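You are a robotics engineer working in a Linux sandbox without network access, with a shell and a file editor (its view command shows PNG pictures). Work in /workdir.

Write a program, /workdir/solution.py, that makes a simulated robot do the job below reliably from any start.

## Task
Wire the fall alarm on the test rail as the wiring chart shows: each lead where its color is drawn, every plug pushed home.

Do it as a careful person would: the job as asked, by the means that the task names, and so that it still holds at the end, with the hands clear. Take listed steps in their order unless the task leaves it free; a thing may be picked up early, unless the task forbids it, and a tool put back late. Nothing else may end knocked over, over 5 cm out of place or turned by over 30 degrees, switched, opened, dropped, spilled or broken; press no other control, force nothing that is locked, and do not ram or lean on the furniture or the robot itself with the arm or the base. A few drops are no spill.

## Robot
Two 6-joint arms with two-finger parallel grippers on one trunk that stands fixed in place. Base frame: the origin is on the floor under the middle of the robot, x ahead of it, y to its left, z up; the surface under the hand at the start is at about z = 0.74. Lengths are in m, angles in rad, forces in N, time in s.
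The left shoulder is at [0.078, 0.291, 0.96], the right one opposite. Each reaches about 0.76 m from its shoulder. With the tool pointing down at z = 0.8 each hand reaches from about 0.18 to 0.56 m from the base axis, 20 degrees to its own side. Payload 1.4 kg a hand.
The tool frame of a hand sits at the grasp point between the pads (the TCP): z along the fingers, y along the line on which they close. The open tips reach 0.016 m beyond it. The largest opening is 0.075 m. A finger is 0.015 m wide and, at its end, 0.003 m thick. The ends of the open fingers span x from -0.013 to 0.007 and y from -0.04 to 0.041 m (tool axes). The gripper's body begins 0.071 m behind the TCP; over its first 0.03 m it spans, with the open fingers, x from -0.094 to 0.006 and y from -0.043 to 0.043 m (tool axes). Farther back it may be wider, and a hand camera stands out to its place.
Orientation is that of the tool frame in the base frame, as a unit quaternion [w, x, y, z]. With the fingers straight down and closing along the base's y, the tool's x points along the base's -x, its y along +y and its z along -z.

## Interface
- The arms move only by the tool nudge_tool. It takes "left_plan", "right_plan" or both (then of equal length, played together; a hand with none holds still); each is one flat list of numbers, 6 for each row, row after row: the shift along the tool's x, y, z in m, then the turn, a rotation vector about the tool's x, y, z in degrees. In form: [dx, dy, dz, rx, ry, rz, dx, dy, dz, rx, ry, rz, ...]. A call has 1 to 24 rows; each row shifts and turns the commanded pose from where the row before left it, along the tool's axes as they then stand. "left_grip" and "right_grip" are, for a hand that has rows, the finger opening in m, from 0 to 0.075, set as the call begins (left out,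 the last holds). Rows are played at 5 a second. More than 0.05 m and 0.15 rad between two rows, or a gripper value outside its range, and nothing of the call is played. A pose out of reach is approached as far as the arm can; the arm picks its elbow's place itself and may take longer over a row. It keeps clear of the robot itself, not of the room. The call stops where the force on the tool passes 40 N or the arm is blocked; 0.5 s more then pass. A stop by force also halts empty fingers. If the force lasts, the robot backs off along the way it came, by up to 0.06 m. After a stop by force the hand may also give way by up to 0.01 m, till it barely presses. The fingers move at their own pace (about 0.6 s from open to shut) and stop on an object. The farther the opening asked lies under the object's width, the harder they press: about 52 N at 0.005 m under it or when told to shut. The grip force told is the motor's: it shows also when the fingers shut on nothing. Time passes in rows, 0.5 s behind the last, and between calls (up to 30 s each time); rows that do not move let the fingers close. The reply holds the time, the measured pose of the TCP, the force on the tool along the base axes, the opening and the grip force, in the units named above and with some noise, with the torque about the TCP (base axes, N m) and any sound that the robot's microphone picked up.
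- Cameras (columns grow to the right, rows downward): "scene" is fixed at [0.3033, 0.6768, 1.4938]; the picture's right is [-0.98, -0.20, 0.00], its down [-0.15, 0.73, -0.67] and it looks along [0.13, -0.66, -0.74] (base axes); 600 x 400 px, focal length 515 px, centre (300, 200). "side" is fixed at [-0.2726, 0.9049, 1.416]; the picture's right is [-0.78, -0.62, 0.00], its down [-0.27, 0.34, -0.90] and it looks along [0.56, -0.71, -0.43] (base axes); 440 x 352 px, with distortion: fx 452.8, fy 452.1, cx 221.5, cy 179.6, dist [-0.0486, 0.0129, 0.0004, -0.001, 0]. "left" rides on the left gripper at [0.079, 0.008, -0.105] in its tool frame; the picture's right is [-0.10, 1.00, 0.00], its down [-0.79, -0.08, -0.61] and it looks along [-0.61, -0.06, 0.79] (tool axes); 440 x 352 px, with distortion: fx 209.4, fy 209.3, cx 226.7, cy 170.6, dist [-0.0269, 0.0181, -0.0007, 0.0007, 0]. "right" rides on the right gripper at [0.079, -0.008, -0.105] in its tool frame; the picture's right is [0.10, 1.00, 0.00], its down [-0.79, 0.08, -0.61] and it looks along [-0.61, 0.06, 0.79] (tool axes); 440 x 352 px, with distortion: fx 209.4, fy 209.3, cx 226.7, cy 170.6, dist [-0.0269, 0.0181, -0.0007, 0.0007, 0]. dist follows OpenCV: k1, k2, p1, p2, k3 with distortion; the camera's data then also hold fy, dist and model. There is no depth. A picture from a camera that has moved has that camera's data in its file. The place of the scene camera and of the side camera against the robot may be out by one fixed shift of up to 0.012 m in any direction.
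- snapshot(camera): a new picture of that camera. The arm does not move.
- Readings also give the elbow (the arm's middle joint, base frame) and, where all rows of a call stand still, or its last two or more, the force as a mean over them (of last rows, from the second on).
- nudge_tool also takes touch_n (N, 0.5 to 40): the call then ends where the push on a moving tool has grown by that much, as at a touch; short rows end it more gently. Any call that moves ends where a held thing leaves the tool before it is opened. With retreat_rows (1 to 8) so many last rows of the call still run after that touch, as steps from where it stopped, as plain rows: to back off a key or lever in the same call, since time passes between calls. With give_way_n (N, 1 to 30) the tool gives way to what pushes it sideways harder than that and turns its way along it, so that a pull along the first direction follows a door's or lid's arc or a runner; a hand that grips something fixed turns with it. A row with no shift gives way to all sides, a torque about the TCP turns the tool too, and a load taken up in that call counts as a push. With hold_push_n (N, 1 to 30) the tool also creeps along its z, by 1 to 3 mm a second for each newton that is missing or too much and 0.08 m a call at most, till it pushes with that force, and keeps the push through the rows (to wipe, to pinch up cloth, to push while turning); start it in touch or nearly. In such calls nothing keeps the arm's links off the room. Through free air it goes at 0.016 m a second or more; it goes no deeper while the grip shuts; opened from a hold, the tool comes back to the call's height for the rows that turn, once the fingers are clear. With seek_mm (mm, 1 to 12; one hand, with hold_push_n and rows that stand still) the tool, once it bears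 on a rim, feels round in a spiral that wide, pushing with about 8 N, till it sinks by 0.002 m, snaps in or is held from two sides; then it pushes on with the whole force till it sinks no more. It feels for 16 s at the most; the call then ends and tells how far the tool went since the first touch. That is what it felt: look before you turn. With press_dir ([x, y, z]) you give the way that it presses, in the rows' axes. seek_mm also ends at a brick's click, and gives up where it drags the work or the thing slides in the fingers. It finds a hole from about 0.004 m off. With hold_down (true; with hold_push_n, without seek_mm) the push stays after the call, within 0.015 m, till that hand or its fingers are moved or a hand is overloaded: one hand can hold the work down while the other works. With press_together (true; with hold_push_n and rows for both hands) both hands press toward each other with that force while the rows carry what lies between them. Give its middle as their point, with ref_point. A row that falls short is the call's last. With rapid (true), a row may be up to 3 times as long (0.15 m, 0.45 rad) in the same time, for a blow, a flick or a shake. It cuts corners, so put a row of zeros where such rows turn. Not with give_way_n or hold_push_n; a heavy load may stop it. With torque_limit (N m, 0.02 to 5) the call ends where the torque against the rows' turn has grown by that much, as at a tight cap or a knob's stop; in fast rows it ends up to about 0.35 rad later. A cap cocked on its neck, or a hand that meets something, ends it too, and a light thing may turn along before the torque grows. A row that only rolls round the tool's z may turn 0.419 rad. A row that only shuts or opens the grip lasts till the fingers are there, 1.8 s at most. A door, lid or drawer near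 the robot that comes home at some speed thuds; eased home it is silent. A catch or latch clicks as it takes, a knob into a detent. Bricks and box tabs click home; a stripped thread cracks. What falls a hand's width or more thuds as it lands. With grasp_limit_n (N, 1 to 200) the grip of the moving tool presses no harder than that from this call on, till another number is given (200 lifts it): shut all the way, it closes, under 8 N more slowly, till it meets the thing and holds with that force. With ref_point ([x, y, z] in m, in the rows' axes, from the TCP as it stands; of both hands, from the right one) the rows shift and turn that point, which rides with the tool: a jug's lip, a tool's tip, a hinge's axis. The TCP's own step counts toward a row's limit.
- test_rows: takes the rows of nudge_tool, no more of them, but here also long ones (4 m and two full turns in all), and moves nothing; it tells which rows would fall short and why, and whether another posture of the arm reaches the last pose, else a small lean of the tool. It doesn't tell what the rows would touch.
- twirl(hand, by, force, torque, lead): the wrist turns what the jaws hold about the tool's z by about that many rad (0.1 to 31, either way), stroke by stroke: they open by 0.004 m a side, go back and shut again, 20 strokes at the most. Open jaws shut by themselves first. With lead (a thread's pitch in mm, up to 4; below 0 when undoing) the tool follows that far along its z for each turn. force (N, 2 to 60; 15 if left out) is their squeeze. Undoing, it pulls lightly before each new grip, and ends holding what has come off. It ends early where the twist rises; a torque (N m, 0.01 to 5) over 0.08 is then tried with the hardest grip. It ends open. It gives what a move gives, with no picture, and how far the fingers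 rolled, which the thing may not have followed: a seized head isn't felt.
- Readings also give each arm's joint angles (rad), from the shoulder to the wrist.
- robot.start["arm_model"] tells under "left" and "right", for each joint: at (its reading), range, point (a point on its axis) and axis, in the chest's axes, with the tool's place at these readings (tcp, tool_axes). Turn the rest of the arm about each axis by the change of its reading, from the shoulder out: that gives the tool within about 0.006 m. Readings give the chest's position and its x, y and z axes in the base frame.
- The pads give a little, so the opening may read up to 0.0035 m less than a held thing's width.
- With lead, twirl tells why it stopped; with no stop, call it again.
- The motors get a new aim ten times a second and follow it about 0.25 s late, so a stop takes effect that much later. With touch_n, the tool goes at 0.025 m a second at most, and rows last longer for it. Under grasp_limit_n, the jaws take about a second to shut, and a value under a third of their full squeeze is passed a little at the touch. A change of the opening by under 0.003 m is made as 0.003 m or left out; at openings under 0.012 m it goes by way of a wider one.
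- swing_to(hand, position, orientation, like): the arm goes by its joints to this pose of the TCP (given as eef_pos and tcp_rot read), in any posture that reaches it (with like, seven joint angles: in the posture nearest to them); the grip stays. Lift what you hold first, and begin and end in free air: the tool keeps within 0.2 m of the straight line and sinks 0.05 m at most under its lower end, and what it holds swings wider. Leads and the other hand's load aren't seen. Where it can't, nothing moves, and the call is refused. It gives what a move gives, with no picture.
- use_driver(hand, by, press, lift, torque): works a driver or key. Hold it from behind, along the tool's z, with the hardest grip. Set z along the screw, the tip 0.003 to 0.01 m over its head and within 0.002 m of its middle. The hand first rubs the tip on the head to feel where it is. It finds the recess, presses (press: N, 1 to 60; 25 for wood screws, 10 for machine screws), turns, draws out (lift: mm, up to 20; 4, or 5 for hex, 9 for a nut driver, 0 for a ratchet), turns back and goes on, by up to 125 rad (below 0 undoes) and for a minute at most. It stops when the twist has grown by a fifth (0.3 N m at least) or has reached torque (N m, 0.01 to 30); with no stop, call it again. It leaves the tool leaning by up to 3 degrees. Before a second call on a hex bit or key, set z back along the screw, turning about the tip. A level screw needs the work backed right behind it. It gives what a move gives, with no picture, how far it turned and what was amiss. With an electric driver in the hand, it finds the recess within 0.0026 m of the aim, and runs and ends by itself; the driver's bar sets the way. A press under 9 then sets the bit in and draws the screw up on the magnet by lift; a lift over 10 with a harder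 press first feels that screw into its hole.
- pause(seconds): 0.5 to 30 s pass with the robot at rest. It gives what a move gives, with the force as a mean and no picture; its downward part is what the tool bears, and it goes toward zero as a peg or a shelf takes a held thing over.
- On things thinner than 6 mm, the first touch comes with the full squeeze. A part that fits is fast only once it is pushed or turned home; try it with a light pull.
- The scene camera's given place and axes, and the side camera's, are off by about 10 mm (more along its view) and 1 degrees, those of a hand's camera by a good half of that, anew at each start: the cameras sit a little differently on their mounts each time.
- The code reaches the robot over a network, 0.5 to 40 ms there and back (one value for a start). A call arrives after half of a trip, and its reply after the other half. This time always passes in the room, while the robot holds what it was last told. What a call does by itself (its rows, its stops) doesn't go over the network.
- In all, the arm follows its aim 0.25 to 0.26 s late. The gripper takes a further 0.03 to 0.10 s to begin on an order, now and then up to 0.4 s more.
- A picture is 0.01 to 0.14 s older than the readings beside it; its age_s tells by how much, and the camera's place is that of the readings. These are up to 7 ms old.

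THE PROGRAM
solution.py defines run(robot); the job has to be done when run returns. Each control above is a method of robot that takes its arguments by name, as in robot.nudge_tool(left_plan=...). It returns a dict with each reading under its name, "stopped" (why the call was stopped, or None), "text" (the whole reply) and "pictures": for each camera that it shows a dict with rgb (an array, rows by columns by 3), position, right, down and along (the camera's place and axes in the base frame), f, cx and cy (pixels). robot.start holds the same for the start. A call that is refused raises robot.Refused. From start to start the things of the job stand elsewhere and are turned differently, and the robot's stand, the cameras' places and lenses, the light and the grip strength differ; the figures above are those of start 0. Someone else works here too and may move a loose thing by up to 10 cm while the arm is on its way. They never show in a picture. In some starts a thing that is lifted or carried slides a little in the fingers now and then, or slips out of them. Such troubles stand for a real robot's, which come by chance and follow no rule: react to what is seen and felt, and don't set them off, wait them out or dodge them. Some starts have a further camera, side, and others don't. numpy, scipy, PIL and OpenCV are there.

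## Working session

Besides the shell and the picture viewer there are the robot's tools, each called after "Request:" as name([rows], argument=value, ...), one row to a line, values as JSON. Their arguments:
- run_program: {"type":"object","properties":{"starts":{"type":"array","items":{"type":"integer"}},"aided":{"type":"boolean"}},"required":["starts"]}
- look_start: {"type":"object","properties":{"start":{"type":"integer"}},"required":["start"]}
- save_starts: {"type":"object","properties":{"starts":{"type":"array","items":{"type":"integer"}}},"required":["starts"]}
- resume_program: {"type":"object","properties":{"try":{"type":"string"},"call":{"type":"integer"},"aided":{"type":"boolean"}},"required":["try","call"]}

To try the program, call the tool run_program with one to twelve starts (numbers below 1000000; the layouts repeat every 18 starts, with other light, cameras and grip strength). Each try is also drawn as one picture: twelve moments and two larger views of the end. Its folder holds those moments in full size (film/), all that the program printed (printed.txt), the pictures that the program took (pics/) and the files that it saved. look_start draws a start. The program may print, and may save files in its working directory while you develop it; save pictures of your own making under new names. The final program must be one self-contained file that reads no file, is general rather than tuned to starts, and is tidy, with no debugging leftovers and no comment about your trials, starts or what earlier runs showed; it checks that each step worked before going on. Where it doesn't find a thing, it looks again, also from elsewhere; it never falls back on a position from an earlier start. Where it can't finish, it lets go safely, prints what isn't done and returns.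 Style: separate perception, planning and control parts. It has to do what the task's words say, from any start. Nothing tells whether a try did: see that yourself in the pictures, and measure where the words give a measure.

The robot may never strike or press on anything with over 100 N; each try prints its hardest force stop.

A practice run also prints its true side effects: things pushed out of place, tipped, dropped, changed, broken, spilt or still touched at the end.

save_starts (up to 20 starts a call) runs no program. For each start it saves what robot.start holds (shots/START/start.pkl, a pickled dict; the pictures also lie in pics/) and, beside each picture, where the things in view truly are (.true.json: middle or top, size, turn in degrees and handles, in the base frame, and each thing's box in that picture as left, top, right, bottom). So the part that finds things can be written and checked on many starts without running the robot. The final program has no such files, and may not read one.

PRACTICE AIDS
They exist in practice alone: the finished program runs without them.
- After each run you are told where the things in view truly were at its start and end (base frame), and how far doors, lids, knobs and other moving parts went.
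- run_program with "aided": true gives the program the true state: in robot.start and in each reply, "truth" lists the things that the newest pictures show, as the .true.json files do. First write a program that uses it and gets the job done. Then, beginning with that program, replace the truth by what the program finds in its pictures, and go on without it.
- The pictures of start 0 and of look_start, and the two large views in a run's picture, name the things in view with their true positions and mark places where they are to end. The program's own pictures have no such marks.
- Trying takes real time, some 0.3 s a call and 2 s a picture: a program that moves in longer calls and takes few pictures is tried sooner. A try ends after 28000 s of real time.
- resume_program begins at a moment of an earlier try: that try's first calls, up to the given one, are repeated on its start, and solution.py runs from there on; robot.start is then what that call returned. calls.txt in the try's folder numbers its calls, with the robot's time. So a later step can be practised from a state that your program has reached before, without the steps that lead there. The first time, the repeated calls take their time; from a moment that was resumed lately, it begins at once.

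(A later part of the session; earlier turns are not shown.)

```bash
cd /workdir; cat src/p7_job.py
```

```text
class Worker:
    """One arm with its camera, and what it can do with a plug."""

    # Where the pin aims, beside and above the socket's middle, on each try.
    AIMS = np.array([[0, 0], [0, 0], [0, 2], [0, -2], [2, 0], [-2, 0]]) / 1000
    # Forces ahead and down (N), stroke after stroke.
    STROKES = ((8, 3), (20, 6), (20, 10), (20, 15), (20, 10), (27, 12), (33, 14))
    LAST_STROKE = (17, 6)
    TOLERANCES = np.r_[0.003, 0.0007, 0.0007, np.radians([3, 1, 1])]
    PLAIN_GAP = 0.004       # the least gap behind a plug that shows from where the hand lets go of it
    EMPTY = 0.002           # fingers that shut farther than this hold nothing

    def __init__(self, arm, bench, planner):
        self.arm, self.hand, self.bench, self.planner = arm, arm.hand, bench, planner
        self.calibration = arm.calibration
        self.held = None        # the plug in the fingers, in the tool frame
        self.origin = None      # from where that plug has last been carried

    # ---- moving and looking ----

    def travel(self, goal, opening=None):
        """Go to a tool pose by a way through free air."""
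        points = hand_points(max(self.arm.width, opening or 0))
        if self.held:
            points = np.vstack([points, place(self.held.pose, plug_points(self.held.colour))])
        for _ in range(1 if self.held else 2):
            if self.arm.follow(self.planner.route(self.hand, self.arm.joints, goal, points), opening=opening, still=5):
                return
            self.check_grip()
        raise Failure(f"the {self.hand} arm is blocked")

    def move(self, goal, **options):
        """Go straight to a tool pose."""
        if not self.arm.follow(self.arm.line(goal), **options):
            self.check_grip()
            raise Failure(f"the {self.hand} arm was stopped")

    def look(self):
        view, blockers = self.arm.picture(), self.bench.blockers()
        if self.held:
            blockers.append((plug_parts() + [pin_part(self.held.colour)], self.arm.tool() @ self.held.pose))
        before = self.arm.tool()  #DBG
        self.calibration.locate(view, blockers)
        view.hidden = self.bench.hidden(view)
        log("   look", self.hand, len(view.marks), difference(before, self.arm.tool()) * S)  #DBG
        return view

    def check_grip(self):
        if self.held and self.arm.width < self.EMPTY:
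            self.held = None
            raise Failure("the plug has slipped out")

    def check_held(self):
        """Measure the plug in the fingers anew."""
        self.check_grip()
        view = self.look()
        before = self.held  #DBG
        self.held = measure_held(view, self.held)
        log("   held", difference(before.pose, self.held.pose) * S, "misfit %.2f width %.4f" % (self.held.misfit, self.arm.width))  #DBG
        return view

    def tip_from(self, frame):
        """Where the tip of the held plug is, as a step from a frame."""
        return difference(frame, self.arm.tool() @ tip_of(self.held))

    def tool_for(self, tip):
        return tip @ inverse(tip_of(self.held))

    def can_push(self, socket):
        return self.arm.width > BODY_WIDTH - 0.003 and self.planner.can_push(self.hand, self.held, socket)

    # ---- picking up and laying down ----

    def look_at(self, frame):
        """Look steeply down on a place, and take in what lies there."""
        self.travel(self.planner.lookout_over(self.hand, frame), PICK_OPENING)
        view = self.look()
        self.bench.note(view)
        return view

    def look_over(self, plug):
        """Find a plug anew from above. Gives the plug as it lies now, and the view."""
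        self.bench.forget(plug)
        view = self.look_at(plug.pose)
        seen = self.bench.nearest(plug, 0.04)
        if seen is None:
            raise Failure("the plug is no longer where it was")
        return seen, view

    def pick_up(self, plug, grip, overview):
        """Take a lying plug and lift it. With the view from above, the one from its end tells its height and slope."""
        self.travel(grip.tool(plug.pose, PICK_OPENING, HOVER), PICK_OPENING)
        view = self.look()
        self.calibration.settle(overview)
        seen = fit_resting([overview, view], plug)
        log("   seen", difference(plug.pose, seen.pose) * S, "misfit %.2f" % seen.misfit)  #DBG
        if seen.misfit > 0.22:
            seen = plug if plug.misfit < 0.13 else None
        if seen is None or self.planner.grip_room(grip, seen.pose, margin=-0.05) < -0.003:
            raise Failure("the plug does not lie as it seemed to")
        crossed = self.bench.is_crossed(plug)
        self.origin = lying = self.take(seen, grip, view).pose
        self.bench.forget(plug)
        if crossed:
            lying = self.planner.way_out(grip, lying)
            log("   crossed", distance(lying, self.origin))  #DBG
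            self.move(grip.tool(lying, PICK_OPENING, 0.005), pace=0.01, still=0)
        self.move(grip.tool(lying, PICK_OPENING, max(CARRY_Z - lying[2, 3], HOVER)), pace=0.02)
        view = self.check_held()
        if grip.fit_for_work and shows_pin(view, self.held):
            log("   REVERSED")  #DBG
            self.held.pose = self.held.pose @ spin(z=180)

    def take(self, guess, grip, view):
        """Come down on a plug, watching it on the way, and close the fingers. Gives it as it lay."""
        above = self.arm.tool()
        try:
            self.move(grip.tool(refine(view, guess).pose, PICK_OPENING, 0.022), pace=0.01)
            plug = refine(self.look(), guess)
            for height in (0.018, 0.016):
                error = difference(self.arm.tool(), grip.tool(plug.pose, PICK_OPENING, height))
                if abs(error[1]) > 0.002 or np.linalg.norm(error[3:]) > 0.04:
                    log("   correct", error * S)  #DBG
                    self.move(self.arm.tool() @ step(error), pace=0.004, still=3)
            self.move(grip.tool(plug.pose, PICK_OPENING), pace=0.004)
            plug = refine(self.look(), plug)
            log("   hand off", (inverse(plug.pose) @ self.arm.tool() - inverse(plug.pose) @ grip.tool(plug.pose, PICK_OPENING))[:3, 3] * 1e3)  #DBG
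            self.sink(plug, grip)
            self.close_on(plug, grip)
        except Failure:
            self.arm.grip(PICK_OPENING)
            self.move(above, pace=0.02)
            self.bench.note(self.look())
            raise
        return plug

    def sink(self, plug, grip):
        """Make sure that the fingertips reach down to the plug's axis."""
        goal = grip.tool(plug.pose, BODY_WIDTH)
        gap = self.arm.tool()[2, 3] - goal[2, 3]
        if gap > 0.0015:
            self.move(shift(0, 0, -min(gap, 0.006)) @ self.arm.tool(), still=2)
        if place(self.arm.tool(), FINGER_TIP)[2] > max(plug.pose[2, 3] + 0.002, place(goal, FINGER_TIP)[2] + 0.004):
            raise Tangled("the fingers are held up")

    def close_on(self, plug, grip):
        """Shut the fingers on a plug. Where they jam on its edges, lean the hand and shut them again."""
        for other in [grip] + self.planner.leaning_grips(grip, plug.pose):
            if other is not grip:
                log("   lean", other.lean)  #DBG
                self.arm.grip(PICK_OPENING)
                self.move(other.tool(plug.pose, PICK_OPENING), pace=0.004, still=2)
            held = Plug(plug.colour, between_pads(inverse(self.arm.tool()) @ plug.pose))
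            self.arm.grip(0)
            log("   closed %.4f" % self.arm.width, held.pose[:3, 3] * 1e3)  #DBG
            if self.arm.width < (self.EMPTY if grip.along else BODY_WIDTH - 0.003):
                raise Failure("the fingers have missed the plug")
            if self.arm.width < BODY_WIDTH:
                self.held = held
                return
        raise Tangled("the fingers do not close flat on the plug")

    def lay_down(self, takers, tried):
        """Put the held plug down on the table, where the hands named will find it easy to take."""
        rest = self.planner.resting_place(self.hand, self.held, self.origin, takers, tried)
        log("  lay down at", place(inverse(self.calibration.rail()), rest[:3, 3]) * 1e3, heading(rest))  #DBG
        try:
            self.travel(shift(0, 0, CARRY_Z - LYING_Z) @ rest @ inverse(self.held.pose))
        except Failure:
            if not self.held:
                raise
            rest = laid_flat(self.arm.tool() @ self.held.pose)
        self.check_held()
        tool = rest @ inverse(self.held.pose)
        lowest = place(tool, hand_points(PICK_OPENING))[:, 2].min()
        tool = shift(0, 0, max(TABLE_Z + 0.002 - lowest, 0.001)) @ tool
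        if self.arm.follow(self.arm.line(shift(0, 0, 0.015) @ tool), pace=0.015, still=0):
            self.arm.follow(self.arm.line(tool), pace=0.004)
        self.bench.lying.append(Plug(self.held.colour, rest, 0.1, 0.5))
        self.bench.note(self.let_go(shift(0, 0, HOVER + 0.015)))

    def tug(self, grip, stretch, goal):
        """Take a stretch of lead from the table and draw it to the goal."""
        tool = shift(0, 0, -0.004) @ grip.tool(stretch, PICK_OPENING)
        self.travel(shift(0, 0, HOVER) @ tool, PICK_OPENING)
        try:
            self.move(shift(0, 0, 0.015) @ tool, pace=0.015, still=0)
            self.move(tool, pace=0.004)
            self.arm.grip(self.EMPTY)
            log("   tug width %.4f" % self.arm.width)  #DBG
            self.move(shift(0, 0, 0.012) @ tool, pace=0.01, still=0)
            self.move(grip.tool(goal, PICK_OPENING, 0.006), pace=0.01)
        finally:
            self.bench.note(self.let_go(shift(0, 0, HOVER + 0.015)))

    def let_go(self, away):
        """Open the fingers, shift the hand away and look at what it has left."""
        self.held = None
        self.arm.grip(PICK_OPENING)
        self.move(away @ self.arm.tool(), pace=0.02)
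        return self.look()

    # ---- plugging in ----

    def plug_in(self, socket):
        """Carry the held plug to its socket, push it home and let go."""
        mouth = self.bench.socket(socket)
        self.travel(self.tool_for(shift(0, 0, CARRY_Z - mouth[2, 3]) @ mouth @ shift(-RUN_IN, 0, 0)))
        self.origin = self.arm.tool() @ self.held.pose
        for aim in self.AIMS:
            self.check_held()
            if not self.can_push(socket):
                raise Failure("the plug has moved in the fingers")
            self.line_up(socket, aim)
            if self.push(socket) or not self.draw_back(socket):
                return self.leave(socket, self.PLAIN_GAP if self.arm.snapped else -np.inf)
        raise Failure("the plug does not find its socket")

    def press_home(self, socket):
        """Take hold of a plug that stands out of its socket, and push it again."""
        plug = Plug(self.bench.seated[socket], self.bench.home(socket) @ shift(-self.bench.proud[socket], 0, 0))
        grip = Grip(self.hand)
        self.travel(shift(-0.012, 0, HOVER) @ grip.tool(plug.pose, PICK_OPENING), PICK_OPENING)
        self.take(plug, grip, self.look())
        self.push(socket)
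        self.leave(socket, self.PLAIN_GAP)

    def line_up(self, socket, aim):
        """Lead the pin along the socket's axis, measuring and correcting, until its tip has entered."""
        def mouth(depth):
            return self.bench.socket(socket) @ shift(depth, *aim)

        def creep(depth, **options):
            self.arm.follow([self.arm.small_step(mouth(depth), tip_of(self.held), self.TOLERANCES)], **options)
            log("   at", depth, self.tip_from(mouth(0)) * S, self.arm.force)  #DBG

        self.move(self.tool_for(mouth(-RUN_IN)), pace=0.02, still=0)
        self.move(self.tool_for(mouth(-0.030)), pace=0.012)
        log("   at -28", self.tip_from(mouth(0)) * S)  #DBG
        for depth in (-0.021, -0.014, -0.009, -0.006, -0.005, -0.004):
            if depth in (-0.021, -0.009):
                self.check_held()
            error = self.tip_from(mouth(0))
            if error[0] > -0.010 and np.hypot(*error[1:3]) < 0.0008:
                break
            creep(depth, pace=0.004, still=3)
        self.check_grip()
        creep(min(0.006, PIN_LENGTH[self.held.colour] / 3), pace=0.0012, still=1)

    def stroke(self, mouth, feed, force, down):
        """One stroke along a socket's axis; with a feed below zero it pulls. False if stopped."""
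        depth, beside = self.tip_from(mouth)[:2]
        free = self.arm.stroke(self.tool_for(mouth @ shift(depth, beside, 0)), tip_of(self.held)[:3, 3],
                               mouth[:3, 0] * np.sign(feed), abs(feed), force, down)
        log("   push", force, down, self.tip_from(mouth) * S, "room %.1f" % (1e3 * self.planner.clearance(place(self.arm.tool(), hand_points(BODY_WIDTH)))))  #DBG
        self.check_grip()
        return free

    def push(self, socket):
        """Push the pin in, harder from stroke to stroke, until it snaps. False where it may have missed the hole."""
        mouth, length = self.bench.socket(socket), PIN_LENGTH[self.held.colour]
        self.arm.snapped = False
        least = length / 4 - 0.0025
        for forces in self.STROKES:
            free = self.stroke(mouth, np.clip(length - 0.002 - self.tip_from(mouth)[0], 0.004, 0.012), *forces)
            if self.arm.snapped:
                self.stroke(mouth, 0.003, *self.LAST_STROKE)
                return True
            tip = self.tip_from(mouth)
            if tip[0] < least or np.hypot(*tip[1:3]) > 0.006:
                return False
            if tip[0] > 0.005 and abs(tip[2]) > 0.003 and forces == self.STROKES[0]:
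                log("   caught")  #DBG
                self.held.pose = tipped(self.held, -tip[2])
            least = max(least, 0.005)
            if not free and self.planner.clearance(place(self.arm.tool(), hand_points(BODY_WIDTH))) < 0.003:
                break
        return self.tip_from(mouth)[0] > 0.004 + length / 3

    def draw_back(self, socket):
        """Take the pin back from a socket, out of it if need be. False where it sticks fast."""
        mouth = self.bench.socket(socket)
        for force in (4, 12, 20, 20, 26):
            if self.tip_from(mouth)[0] > 0.002:
                self.stroke(mouth, -0.012, force, 0)
        if self.tip_from(mouth)[0] > 0.004:
            return False
        self.arm.relax()
        self.move(shift(*-mouth[:3, 0] * (RUN_IN + self.tip_from(mouth)[0])) @ self.arm.tool(), pace=0.01)
        return True

    def leave(self, socket, tolerance):
        """Let go of a plug in a socket, and see whether it is home."""
        self.arm.relax()
        colour = self.bench.seated[socket] = self.held.colour
        if not self.arm.snapped:
            self.bench.proud[socket] = PIN_LENGTH[colour] - self.tip_from(self.bench.socket(socket))[0]
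        log("  left", socket, "snapped" if self.arm.snapped else "NOT SNAPPED")  #DBG
        view = self.let_go(shift(-0.012, 0, HOVER))
        self.bench.note_socket(view, socket, colour, tolerance)
        self.bench.note(view)


# ======================================================================================
# The job
# ======================================================================================

class Job:
    """Finds the rail, the chart and the plugs, and then joins one plug after the other to its socket."""

    SIDE = {"left": 1, "right": -1}
    # Places of the TCP: x, y to the hand's own side, z, tilt.
    PARKED = (0.27, 0.42, 1.0, 0)
    LOOKOUTS = [(0.34, 0.15, 0.93, 25), (0.34, 0.04, 0.93, 25), (0.29, 0.10, 0.92, 0),
                (0.29, 0.33, 0.92, 0), (0.34, 0.32, 0.93, 25)]
    SPARE_LOOKOUTS = [(0.36, 0.20, 0.92, 35), (0.36, 0.10, 0.92, 35), (0.33, 0.0, 0.95, 30), (0.31, 0.24, 0.94, 18)]
    WIDE_SEARCH = dict(reach=(0.14, 0.04), depths=np.arange(-0.07, 0.071, 0.01), rolls=(-4, -2, 0, 2, 4),
                       yaws=(-8, -4, 0, 4, 8))
    NARROW_SEARCH = dict(reach=(0.02, 0.02), depths=(-0.01, 0, 0.01), rolls=(-1.5, 0, 1.5), yaws=(0,))
    HOME_GAP = 0.0009       # the pictures from above cannot tell a smaller gap from none
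    MOST_STEPS, MOST_PRESSES = 90, 3

    def __init__(self, robot):
        self.calibration = Calibration(robot.start, {hand: Chain(robot.start, hand) for hand in HANDS})
        self.bench = Bench(self.calibration)
        self.planner = Planner(self.calibration, self.bench)
        self.workers = {hand: Worker(Arm(robot, hand, self.calibration), self.bench, self.planner) for hand in HANDS}
        self.wiring = None
        self.parked = set()
        self.history = []           # each setback, with the plug that it befell
        self.presses = Counter()    # socket: how often its plug has been pushed again

    def lookout(self, hand, x, y, z, tilt):
        return hand_pose([x, self.SIDE[hand] * y, z], tilt=tilt)

    def park(self, hand):
        if hand not in self.parked:
            self.workers[hand].travel(self.lookout(hand, *self.PARKED))
            self.parked.add(hand)

    def use(self, hand):
        """The worker of this hand, with the other one out of its way."""
        self.park(HANDS[1 - HANDS.index(hand)])
        self.parked.discard(hand)
        return self.workers[hand]

    # ---- getting to know the bench ----

    def survey(self):
        """Gauge both arms on the rail, read the chart and find the plugs."""
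        views = []
        for hand in HANDS:
            views += self.find_rail(self.use(hand))
            self.wiring = self.wiring or self.find_wiring(self.workers[hand])
        if not self.wiring:
            raise Failure("the wiring chart cannot be read")
        for view in views:
            self.calibration.settle(view)
            self.bench.note(view)

    def find_rail(self, worker):
        """Look about until the rail has been found in two pictures at least. Gives all the views taken."""
        views, located = [], 0
        for lookouts in (self.LOOKOUTS, self.SPARE_LOOKOUTS):
            for lookout in lookouts:
                worker.move(self.lookout(worker.hand, *lookout), opening=WIDE_OPEN, still=5)
                views.append(worker.arm.picture())
            self.calibration.find_mount(views)
            for view in sorted(views[-len(lookouts):], key=lambda view: -view.read_pose[0, 2]):
                search = (self.WIDE_SEARCH, self.NARROW_SEARCH, self.NARROW_SEARCH, None)[min(located, 3)]
                located += self.calibration.locate(view, search=search)
            log("survey", worker.hand, [len(view.marks) for view in views], self.calibration.state[:4] * 1000)  #DBG
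            if located >= 2:
                return views
        raise Failure(f"the {worker.hand} hand's camera does not find the rail")

    def find_wiring(self, worker):
        for y, z, tilt in ((0.12, 1.02, 46), (0.03, 1.0, 52), (0.2, 1.04, 42)):
            worker.travel(self.lookout(worker.hand, self.calibration.rail()[0, 3] - 0.08, y, z, tilt))
            wiring = read_chart(worker.look(), self.calibration.rail())
            log("chart", wiring)  #DBG
            if wiring:
                return wiring
        return None

    def setbacks(self, plug):
        """What has gone wrong with a plug at the place where it now lies."""
        return [failure for failure, other in self.history
                if other.colour == plug.colour and distance(other.pose, plug.pose) < 0.03]

    def tried(self, colour):
        """The places where something has gone wrong with a plug of this colour."""
        return [plug.pose for _, plug in self.history if plug.colour == colour]

    def next_job(self):
        """The plug and socket to join next. Where none is known, or only a hopeless one, the table is searched."""
        job = self.planner.next_job(self.wiring, self.setbacks)
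        hands = sorted(HANDS, key=lambda hand: hand in self.parked)
        for hand, lookout in itertools.product(hands, self.LOOKOUTS + self.SPARE_LOOKOUTS * (job is None)):
            if job and len(self.setbacks(job[0])) % 4 != 3:
                break
            worker = self.use(hand)
            worker.travel(self.lookout(hand, *lookout), WIDE_OPEN)
            self.bench.note(worker.look())
            job = self.planner.next_job(self.wiring, self.setbacks)
        return job

    def inspect(self):
        """Look at every socket once more."""
        for hand in sorted(HANDS, key=lambda hand: hand in self.parked):
            worker, rail = self.use(hand), self.calibration.rail()
            for y in (0.11, 0.32):
                worker.travel(hand_pose(place(rail, [-0.06, self.SIDE[hand] * y, 0.13]), tilt=10), WIDE_OPEN)
                view = worker.look()
                known = [plug.colour for plug in self.bench.lying]
                for socket, colour in enumerate(self.wiring):
                    in_view = abs(SOCKET_Y[socket] - self.SIDE[hand] * y) < 0.1
                    if in_view and (socket in self.bench.seated or colour not in known):
                        self.bench.note_socket(view, socket, colour, self.HOME_GAP)

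    # ---- the whole ----

    def join(self, plug, socket):
        """One step toward getting this plug into this socket."""
        hands, setbacks = self.planner.plugging_hands(socket), self.setbacks(plug)
        grip = self.planner.choose_grip(plug, hands, setbacks)
        log("JOIN", plug.colour, socket, place(inverse(self.calibration.rail()), plug.pose[:3, 3]) * 1e3, "%.0f" % heading(plug.pose), "t=%.0f" % max(w.arm.reply["clock"] for w in self.workers.values()))  #DBG
        plug, overview = self.use(grip.hand if grip else hand_over(plug.pose)).look_over(plug)
        grip = self.planner.choose_grip(plug, hands, setbacks)
        log("  over", place(inverse(self.calibration.rail()), plug.pose[:3, 3]) * 1e3, "%.0f misfit %.2f" % (heading(plug.pose), plug.misfit), grip and tuple(vars(grip).values()))  #DBG
        last = type(setbacks[-1]) if setbacks else None
        if grip is None or last is Tangled or (len(setbacks) > 1 and last is not Tugged):
            self.shift_by_lead(plug, plug.pose @ shift(-0.06, 0, 0))
        if grip is None:
            raise Failure("the plug is out of reach")
        worker = self.use(grip.hand)
        try:
            worker.pick_up(plug, grip, overview)
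            if not (grip.hand in hands and not grip.along and worker.can_push(socket)):
                raise Failure("the plug has to be taken in another grip")
            worker.plug_in(socket)
        finally:
            if worker.held:
                worker.lay_down(hands, self.tried(plug.colour))

    def shift_by_lead(self, plug, behind):
        """Draw a plug into the open by its lead. Returns only where the lead cannot be reached."""
        plan = self.planner.plan_tug(plug.colour, plug.pose, behind, self.tried(plug.colour))
        log("TUG", plug.colour, plan and (tuple(vars(plan[0]).values()), plan[1][:2, 3] * 1e3, plan[2][:2, 3] * 1e3))  #DBG
        if plan:
            grip, stretch, goal = plan
            worker = self.use(grip.hand)
            worker.tug(grip, stretch, goal)
            self.bench.forget(plug)
            worker.look_at(goal @ inverse(stretch) @ plug.pose)
            raise Tugged("the plug had to be drawn out by its lead")

    def seek(self):
        """Bring out a plug that no view makes out, by the lead where that is likely to end."""
        missing = [colour for socket, colour in enumerate(self.wiring) if socket not in self.bench.seated]
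        for colour in self.planner.dice.permutation(missing)[:1]:
            frame = self.planner.hiding_place(colour)
            log("SEEK", colour, None if frame is None else frame[:2, 3] * 1e3)  #DBG
            if frame is None:
                raise Failure(f"the {colour} lead is nowhere to be seen")
            self.use(hand_over(frame)).look_at(frame)
            if all(plug.colour != colour for plug in self.bench.lying):
                self.shift_by_lead(Plug(colour, frame), frame)

    def press_again(self, socket):
        self.presses[socket] += 1
        log("PRESS", socket, self.bench.proud[socket])  #DBG
        hands = self.planner.plugging_hands(socket)
        self.use(hands[(self.presses[socket] - 1) % len(hands)]).press_home(socket)

    def to_press(self):
        return [socket for socket in self.bench.proud if self.presses[socket] < self.MOST_PRESSES]

    def work(self):
        self.survey()
        for _ in range(self.MOST_STEPS):
            job = None
            try:
                if self.to_press():
                    self.press_again(self.to_press()[0])
                elif len(self.bench.seated) < len(SOCKET_Y):
                    job = self.next_job()
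                    if job:
                        self.join(*job)
                    else:
                        self.inspect()
                        self.seek()
                else:
                    self.inspect()
                    if len(self.bench.seated) == len(SOCKET_Y) and not self.to_press():
                        return
            except (Failure, np.linalg.LinAlgError, cv2.error) as failure:
                log("FAILURE", failure)  #DBG
                if job:
                    self.history.append((failure, job[0]))

    def left_to_do(self):
        """What is not done, in words."""
        return [f"the plug in socket {socket + 1} is not home" if socket in self.bench.seated
                else f"socket {socket + 1} has no plug" for socket in range(len(SOCKET_Y))
                if socket not in self.bench.seated or socket in self.bench.proud]

    def withdraw(self):
        for hand, worker in self.workers.items():
            if worker.held:
                worker.let_go(shift(-0.012, 0, HOVER))
            self.park(hand)


def run(robot):
    job = Job(robot)
    for task in (job.work, job.withdraw):
        try:
            task()
        except Failure as failure:
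            print("Stopped:", failure)
    if job.left_to_do():
        print("Not done:", "; ".join(job.left_to_do()))
    print("failures", [(str(f)[-22:], p.colour) for f, p in job.history], dict(job.presses), "t=%.0f" % max(w.arm.reply["clock"] for w in job.workers.values()))  #DBG
```

```bash
cd /workdir; cat src/p5_planning.py
```

```text
# ======================================================================================
# Planning
# ======================================================================================

PICK_OPENING = 0.027
WORK_TILT = 40          # the fingers point forward by this much, so that the palm passes over the units
GRIP_BACK = 0.002       # the fingertips close this far behind the body's middle, to stay clear of the units
FLATTEST_TILT = 44      # any more, and the camera would touch the table
HOVER = 0.045           # height above a grasp from which the hand looks and comes down
CARRY_Z = 0.818         # a plug carried this high passes over the seated ones
RUN_IN = 0.055          # length of the straight way to a socket's mouth
LEAD_REACH = 0.28       # how far from its mate a plug may be put down
TUG_LENGTH = 0.08
LEANS = (0, 6, -6, 12, -12, 17, -17, 22, -22, 28, -28)


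def hand_pose(position, yaw=0.0, tilt=0.0, lean=0.0):
    """Tool pose with the fingers down, tilted toward the heading and leaning about it (degrees)."""
    return shift(*position) @ spin(z=yaw) @ spin(x=lean) @ spin(y=-tilt) @ spin(y=180)


def hand_points(opening):
    """Points on the outside of the fingers, the palm and the camera (tool frame)."""
    zs = np.linspace(-0.07, FINGER[0, 0], 18)
    near, far, thick = (np.interp(zs, FINGER[::-1, 0], xs[::-1]) for xs in (FINGER[:, 1], FINGER_BACK, FINGER[:, 3]))
    fingers = [np.c_[near + share * (far - near), side * (opening / 2 + thick), zs]
               for side in (1, -1) for share in np.linspace(0, 1, 5)]
    palm = [[x, side * y, z] for x, y in PALM for side in (1, -1) for z in (-0.071, -0.09, -0.12, -0.16)]
    camera = [corners([0.059, -y, -0.128], [0.099, y, -0.088]) for y in (0.011, 0.031)]
    return np.vstack(fingers + palm + camera)


def plug_points(colour):
    half = np.array([BODY_LENGTH, BODY_WIDTH, BODY_WIDTH]) / 2
    return np.vstack([corners(-half, half), [half[0] + PIN_LENGTH[colour], 0, 0]])


def hand_over(frame):
    """The hand on whose side a place lies."""
    return HANDS[int(frame[1, 3] < 0)]


def laid_flat(plug):
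    """The pose of a plug that is put straight down on the table."""
    return shift(*plug[:2, 3], LYING_Z) @ spin(z=heading(plug))


def box_distance(points, low, high):
    """Least distance of points from a box; below zero where some are inside."""
    beyond = np.maximum(np.subtract(low, points), np.subtract(points, high))
    return (np.linalg.norm(np.maximum(beyond, 0), axis=-1) + np.minimum(beyond.max(-1), 0)).min()


@dataclass(frozen=True)
class Grip:
    """A way to take a lying plug by its sides."""
    hand: str
    tilt: float = WORK_TILT
    lean: float = 0.0
    flip: float = 0.0       # 180 where the fingers point at the plug's tail
    along: float = 0.0      # how far from the body's middle toward the pin the fingertips close

    @property
    def fit_for_work(self):
        return self.tilt == WORK_TILT and not self.flip and not self.along

    def tool(self, plug, opening, height=0.0):
        """Tool pose with the fingertips round the plug and just clear of the table, or that much farther back."""
        frame = upright(plug) @ shift(self.along, 0, 0) @ spin(z=self.flip)
        tilt = min(self.tilt, FLATTEST_TILT - np.degrees(np.arcsin(frame[2, 0])))
        frame = frame @ spin(x=self.lean)
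        tool = hand_pose([-GRIP_BACK * self.fit_for_work, 0, 0], tilt=tilt) @ shift(*-FINGER_TIP)
        half = np.array([FINGER[0, 1], opening / 2 + FINGER[0, 3], 0])
        lowest = place(frame @ tool, FINGER_TIP + corners(-half, half))[:, 2].min()
        floor = TABLE_Z + np.clip(frame[2, 3] - LYING_Z, -0.002, np.inf if self.fit_for_work else 0.001)
        floor += 0.0025 * max(1 - abs(self.lean) / 20, 0.2)
        return frame @ shift(0, 0, height + (floor - lowest) / frame[2, 2]) @ tool

    def sweep(self, plug):
        """Points that the hand passes through as it comes down on the plug."""
        return np.vstack([place(self.tool(plug, PICK_OPENING, height), hand_points(PICK_OPENING))
                          for height in np.linspace(0, HOVER, 4)])


class Planner:
    """Chooses plugs, grips, resting places and routes."""

    UNIT_DEPTH = 0.07
    DOME = ([0.005, -0.305, 0], [0.055, -0.255, 0.09])
    STAND = ([-0.3, -0.45, 0.0], [0.17, 0.45, 0.92])

    def __init__(self, calibration, bench):
        self.calibration, self.bench = calibration, bench
        self.dice = np.random.default_rng(0)

    def clearance(self, points):
        """Least distance of points from the units, the seated plugs and the robot's stand."""
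        boxes = [([0, middle - width / 2, -0.05], [self.UNIT_DEPTH, middle + width / 2, top])
                 for middle, width, top in UNITS] + [self.DOME]
        boxes += [([-BODY_LENGTH - TAIL_LENGTH, SOCKET_Y[index] - 0.008, -0.008], [0, SOCKET_Y[index] + 0.008, 0.008])
                  for index in self.bench.seated]
        low, high = np.array(boxes).transpose(1, 0, 2)[:, :, None]
        return min(box_distance(place(inverse(self.calibration.rail()), points), low, high),
                   box_distance(points, *self.STAND))

    def lead_clearance(self, points):
        """Least distance of points from the stiff stretch of lead behind each seated plug."""
        local = place(inverse(self.calibration.rail()), points)
        return min((box_distance(local, [-0.068, y - 0.006, -0.015], [-0.04, y + 0.006, 0.003])
                    for y in SOCKET_Y[list(self.bench.seated)]), default=np.inf)

    def reach(self, hand, tool, margin=0.06):
        """Joint angles for a tool pose well inside the arm's range, or None."""
        joints, reached = self.calibration.joints_for(hand, tool, self.calibration.chains[hand].zero, margin)
        return joints if reached and joints[2] > 0.85 else None

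    # ---- which plug, which hand ----

    def next_job(self, wiring, setbacks):
        """The plug and socket to join next.

        A lead that is begun is finished, and leads near the rail come before others. Of a lead's plugs, the one
        nearer to the rail or to the stand is first. No plug should hang in the way of those still to be taken.
        """
        to_rail = inverse(self.calibration.rail())
        sockets = [socket for socket in range(len(wiring)) if socket not in self.bench.seated]
        hands = {socket: self.plugging_hands(socket) for socket in sockets}
        spaces = {plug: place(to_rail, self.space_needed(plug)) for plug in self.bench.lying}

        def cost(job):
            plug, socket = job
            total = 2 * doubt(plug) + 0.6 * len(setbacks(plug))
            if self.direct_grip(plug.pose, hands[socket]):
                bar = [-0.075, SOCKET_Y[socket] - 0.008, -0.04], [0, SOCKET_Y[socket] + 0.008, 0.008]
                total += sum(np.clip(2 - box_distance(space, *bar) / 0.008, 0, 2)
                             for other, space in spaces.items() if other is not plug)
            else:
                total += 0.7
            if self.bench.loose(plug.colour) == 2:
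                pair = [other.pose for other in self.bench.lying if other.colour == plug.colour]
                total += (0.3 - 8 * max(place(to_rail, other[:3, 3])[0] for other in pair)
                          + 0.4 * (self.off_middle(plug.pose) < max(map(self.off_middle, pair)))
                          + 2 * distance(plug.pose @ shift(-0.1, 0, 0), self.bench.socket(socket)))
            return total

        return min(((plug, socket) for plug in self.bench.lying for socket in sockets if wiring[socket] == plug.colour),
                   key=cost, default=None)

    def off_middle(self, frame):
        """How far a place lies from the line midway between the rail and the stand."""
        return abs(frame[0, 3] - (self.calibration.rail()[0, 3] + self.STAND[1][0]) / 2)

    def space_needed(self, plug):
        """Points of a lying plug and of the hand that will take it."""
        grip = self.direct_grip(plug.pose, HANDS) or Grip(HANDS[0], tilt=20)
        return np.vstack([place(plug.pose, plug_points(plug.colour)), grip.sweep(plug.pose)])

    def plugging_hands(self, socket):
        """The hands that can push a plug into this socket, the nearer one first."""
        hands = HANDS if self.bench.socket(socket)[1, 3] > 0 else HANDS[::-1]
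        tool = self.bench.home(socket) @ hand_pose([-0.009, 0, 0.011], tilt=WORK_TILT)
        return [hands[0]] + [hand for hand in hands[1:] if self.reach(hand, tool) is not None]

    def can_push(self, hand, held, socket):
        """Whether a hand can push the plug at least most of the way in, as it now holds it."""
        tool = self.bench.home(socket) @ shift(-PIN_LENGTH[held.colour] / 4, 0, 0) @ inverse(held.pose)
        return (held.pose[2, 0] > 0 and self.reach(hand, tool, 0.03) is not None
                and self.clearance(place(tool, hand_points(BODY_WIDTH))) > 0
                and place(tool, hand_points(BODY_WIDTH))[:, 2].min() > TABLE_Z + 0.005)

    def grip_room(self, grip, plug, margin=0.06):
        """How much room the hand has as it takes the plug this way; far below zero where it is out of reach."""
        points = grip.sweep(plug)
        room = self.clearance(points)
        if room > -0.01 and all(self.reach(grip.hand, grip.tool(plug, PICK_OPENING, height), margin) is not None
                                for height in (0, HOVER)):
            return min(room, max(self.lead_clearance(points), 0) + 0.0025)
        return -1.0

    def direct_grip(self, plug, hands, leans=LEANS[:9]):
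        """The least leaning grip in which one of these hands can take a plug and push it in at once, or None."""
        hands = [hand for hand in hands if self.reach(hand, Grip(hand).tool(plug, PICK_OPENING), -0.2) is not None]
        grips = (Grip(hand, lean=lean) for lean in leans for hand in hands)
        return next((grip for grip in grips if self.grip_room(grip, plug) > 0.003), None)

    def choose_grip(self, plug, hands, setbacks):
        """The best grip on a plug, if possible a direct one. After setbacks, other grips get their turn."""
        places = {0.0: 0, -0.012: 5, BODY_LENGTH / 2 + PIN_LENGTH[plug.colour] / 2 + 0.003: 5}

        def trouble(grip):
            ready = grip.fit_for_work and grip.hand in hands
            detour = 5 + grip.flip / 60 + (grip.tilt / 20 if grip.along else abs(grip.tilt - 20) / 80)
            return (grip.lean / 8) ** 2 / 2 + places[grip.along] + (0 if ready else detour)

        grips = [Grip(*choice) for choice in itertools.product(
            dict.fromkeys([*hands, *HANDS]), (WORK_TILT, 20, 0), LEANS, (0, 180), places)]
        costs = {grip: trouble(grip) + 3 * max(len(setbacks) - 2, 0) * self.dice.random() for grip in grips}
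        best, least = None, np.inf
        for grip in sorted(grips, key=costs.get):
            if costs[grip] >= least:
                break
            room = self.grip_room(grip, plug.pose)
            total = costs[grip] + (max(0.005 - room, 0) / 0.0015) ** 2
            if room > 0 and total < least:
                best, least = grip, total
        return best

    def leaning_grips(self, grip, plug):
        """Like grips for a plug that stands on an edge, with the hand leaning to either side."""
        roll = (np.degrees(np.arctan2(plug[2, 1], plug[2, 2])) + 45) % 90 - 45
        first = np.copysign(19, -roll if grip.flip else roll)
        grips = [replace(grip, lean=lean) for lean in (first, -first) if abs(lean - grip.lean) > 8]
        return [other for other in grips if self.grip_room(other, plug, margin=0) > 0.001]

    def lookout_over(self, hand, frame):
        """A tool pose from which the camera looks steeply down on a place."""
        for tilt in (3, 15, 30, 45):
            tool = hand_pose(frame[:3, 3], yaw=0, tilt=tilt) @ shift(0, 0, -0.14)
            tool[0, 3] = max(tool[0, 3], self.STAND[1][0] + 0.07)
            tool[2, 3] = max(tool[2, 3], TABLE_Z + 0.145)
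            if self.reach(hand, tool) is not None:
                break
        return tool

    def way_out(self, grip, plug):
        """Where to draw a plug back to before it is lifted, so that it comes out from under other leads."""
        for length in (0.06, 0.04, 0.02):
            places = [shift(0, 0, 0.005) @ upright(plug) @ shift(-share * length, 0, 0) for share in (0.5, 1)]
            if all(self.grip_room(grip, frame, margin=0) > 0.002 for frame in places):
                return places[-1]
        return plug

    # ---- shifting a plug on the table ----

    def unrest(self, colour, rest, origin, tried):
        """How bad a place is for a plug that comes from the origin: crowded, on leads, far from its mate, or tried."""
        mates = [self.bench.home(index) for index, own in self.bench.seated.items() if own == colour]
        others = [other for other in self.bench.lying if distance(other.pose, origin) > 0.015]
        mates = mates or [other.pose for other in others if other.colour == colour]
        spine = patch(-0.035, 0.045, 0)[::10]
        gaps = [np.linalg.norm(place(rest, spine)[:, None] - place(other.pose, spine), axis=2).min()
                for other in others if distance(other.pose, rest) < 0.13]
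        return (sum(3 * max(1 - gap / 0.045, 0) for gap in gaps)
                + sum(40 * max(distance(rest, mate) - LEAD_REACH, 0) for mate in mates)
                + sum(0.6 * max(1 - distance(rest, frame) / 0.06, 0) for frame in tried)
                + 6 * self.bench.clutter(place(rest, patch(-0.03, 0.045, 0.016)), but=colour))

    def resting_place(self, hand, held, origin, takers, tried):
        """The place nearest to its origin where a hand can lay its plug, so that a taker gets a direct grip on it.

        The lead will spring part of the way back.
        """
        def cost(rest):
            return (10 * distance(rest, origin) + abs(wrap(heading(rest) - heading(origin))) / 90
                    + abs(heading(rest)) / 200 + self.unrest(held.colour, rest, origin, tried))

        def sprung(rest, swing):
            return rest @ step(0.35 * difference(rest, laid_flat(origin))) @ spin(z=swing)

        rail = self.calibration.rail()
        ys = place(inverse(rail), origin[:3, 3])[1] + np.arange(-0.2, 0.201, 0.025)
        rests = [shift(*place(rail, [x, y, 0])[:2], LYING_Z) @ spin(z=angle)
                 for x in (-0.05, -0.07, -0.09, -0.115, -0.14, -0.17, -0.2) for y in ys for angle in range(-180, 180, 15)]
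        second_best = None
        for rest in sorted(rests, key=cost)[:800]:
            tool = rest @ inverse(held.pose)
            if (self.clearance(place(tool, hand_points(PICK_OPENING))) > 0.008
                    and all(self.reach(hand, shift(0, 0, height) @ tool) is not None for height in (0, HOVER))):
                if all(self.direct_grip(frame, takers, LEANS[:3]) for frame in (sprung(rest, -12), sprung(rest, 12), rest)):
                    return rest
                if second_best is None and distance(rest, origin) > 0.04:
                    second_best = rest
        return laid_flat(origin) if second_best is None else second_best

    def hiding_place(self, colour):
        """Where a plug that cannot be made out most likely lies: where its lead looks thick, or nears an edge."""
        lead = self.bench.leads[colour] > 0.5
        thickness = cv2.distanceTransform(lead.astype(np.uint8), cv2.DIST_L2, 5)[lead] * TABLE_CELL
        known = [plug.pose for plug in self.bench.lying if plug.colour == colour]
        known += [self.bench.home(index) for index, own in self.bench.seated.items() if own == colour]
        places = [(100 * min(thick, 0.008) + 3 * self.off_middle(shift(*cell)) + 0.3 * self.dice.random(), shift(*cell))
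                  for cell, thick in zip(TABLE_GRID[lead], thickness)
                  if all(distance(shift(*cell), frame) > 0.06 for frame in known)]
        return max(places, key=lambda entry: entry[0], default=(0, None))[1]

    def plan_tug(self, colour, plug, behind, tried):
        """How to draw a plug into the open by its lead: a grip, the stretch to take, and where to bring that.

        The lead is taken near a place behind the plug. None where no stretch of it can be reached.
        """
        def awkwardness(stretch):
            return (10 * distance(stretch, behind) + 0.2 * self.dice.random()
                    + 10 * self.bench.clutter(place(stretch, patch(-0.012, 0.012, 0.02)), but=colour))

        def badness(way):
            along = way[:3, 3] @ (stretch - plug)[:3, 3] / (TUG_LENGTH * distance(stretch, plug))
            return 10 * self.off_middle(way @ plug) - along + self.unrest(colour, way @ plug, plug, tried) / 2

        ways = [shift(TUG_LENGTH * np.cos(angle), TUG_LENGTH * np.sin(angle), 0) for angle in np.arange(18) * np.pi / 9]
        hands = HANDS if plug[1, 3] > 0 else HANDS[::-1]
        stretches = [stretch for stretch in self.bench.stretches(colour) if 0.04 < distance(stretch, plug) < 0.2]
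        for stretch in sorted(stretches, key=awkwardness):
            grips = [Grip(hand, tilt, flip=flip) for tilt in (0, 20) for hand in hands for flip in (0, 180)]
            grips = [grip for grip in grips if self.grip_room(grip, stretch) > 0.003]
            for way, grip in itertools.product(sorted(ways, key=badness)[:4], grips):
                half = shift(*way[:3, 3] / 2)
                if all(self.grip_room(grip, part @ stretch) > 0.003 for part in (half, way)):
                    return grip, stretch, way @ stretch
        return None

    # ---- routes ----

    def straight(self, hand, start, end):
        """Joint path on which the TCP runs straight between two postures."""
        first, last = (self.calibration.tool(hand, joints) for joints in (start, end))
        count = int(np.ceil(max(distance(first, last) / 0.04, np.abs(end - start).max() / 0.2, 1)))
        path = []
        for share in np.arange(1, count) / count:
            joints = start + (end - start) * share
            tool = self.calibration.tool(hand, joints)
            tool[:3, 3] = first[:3, 3] + (last[:3, 3] - first[:3, 3]) * share
            on_line, reached = self.calibration.joints_for(hand, tool, joints)
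            path.append(on_line if reached else joints)
        return path + [end]

    def route(self, hand, start, goal, points):
        """Joint path to a tool pose that keeps these points of the hand clear of the rail and the table."""
        def solve(tool):
            return self.calibration.joints_for(hand, tool, self.calibration.chains[hand].zero)[0]

        def room(postures):
            swept = np.vstack([place(self.calibration.tool(hand, joints), points) for joints in postures])
            return min(self.clearance(swept), swept[:, 2].min() - TABLE_Z - 0.035)

        ends, end = [self.calibration.tool(hand, start), goal], solve(goal)
        wanted = min(0.018, room([start, end]) - 0.002)
        best = None
        for back, rise in ((0, None), (0, 0.0), (0.03, 0.0), (0, 0.04), (0.05, 0.04), (0.02, 0.09), (0.02, 0.15)):
            top = max(tool[2, 3] for tool in ends) + (rise or 0)
            vias = [] if rise is None else [solve(shift(-back, 0, top - tool[2, 3]) @ tool) for tool in ends]
            stops = [start, *vias, end]
            path = [joints for pair in zip(stops, stops[1:]) for joints in self.straight(hand, *pair)]
            found = room([between for a, b in zip([start] + path, path) for between in ((a + b) / 2, b)])
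            if best is None or found > best[0]:
                best = found, path
            if found >= wanted:
                break
        return best[1]
```

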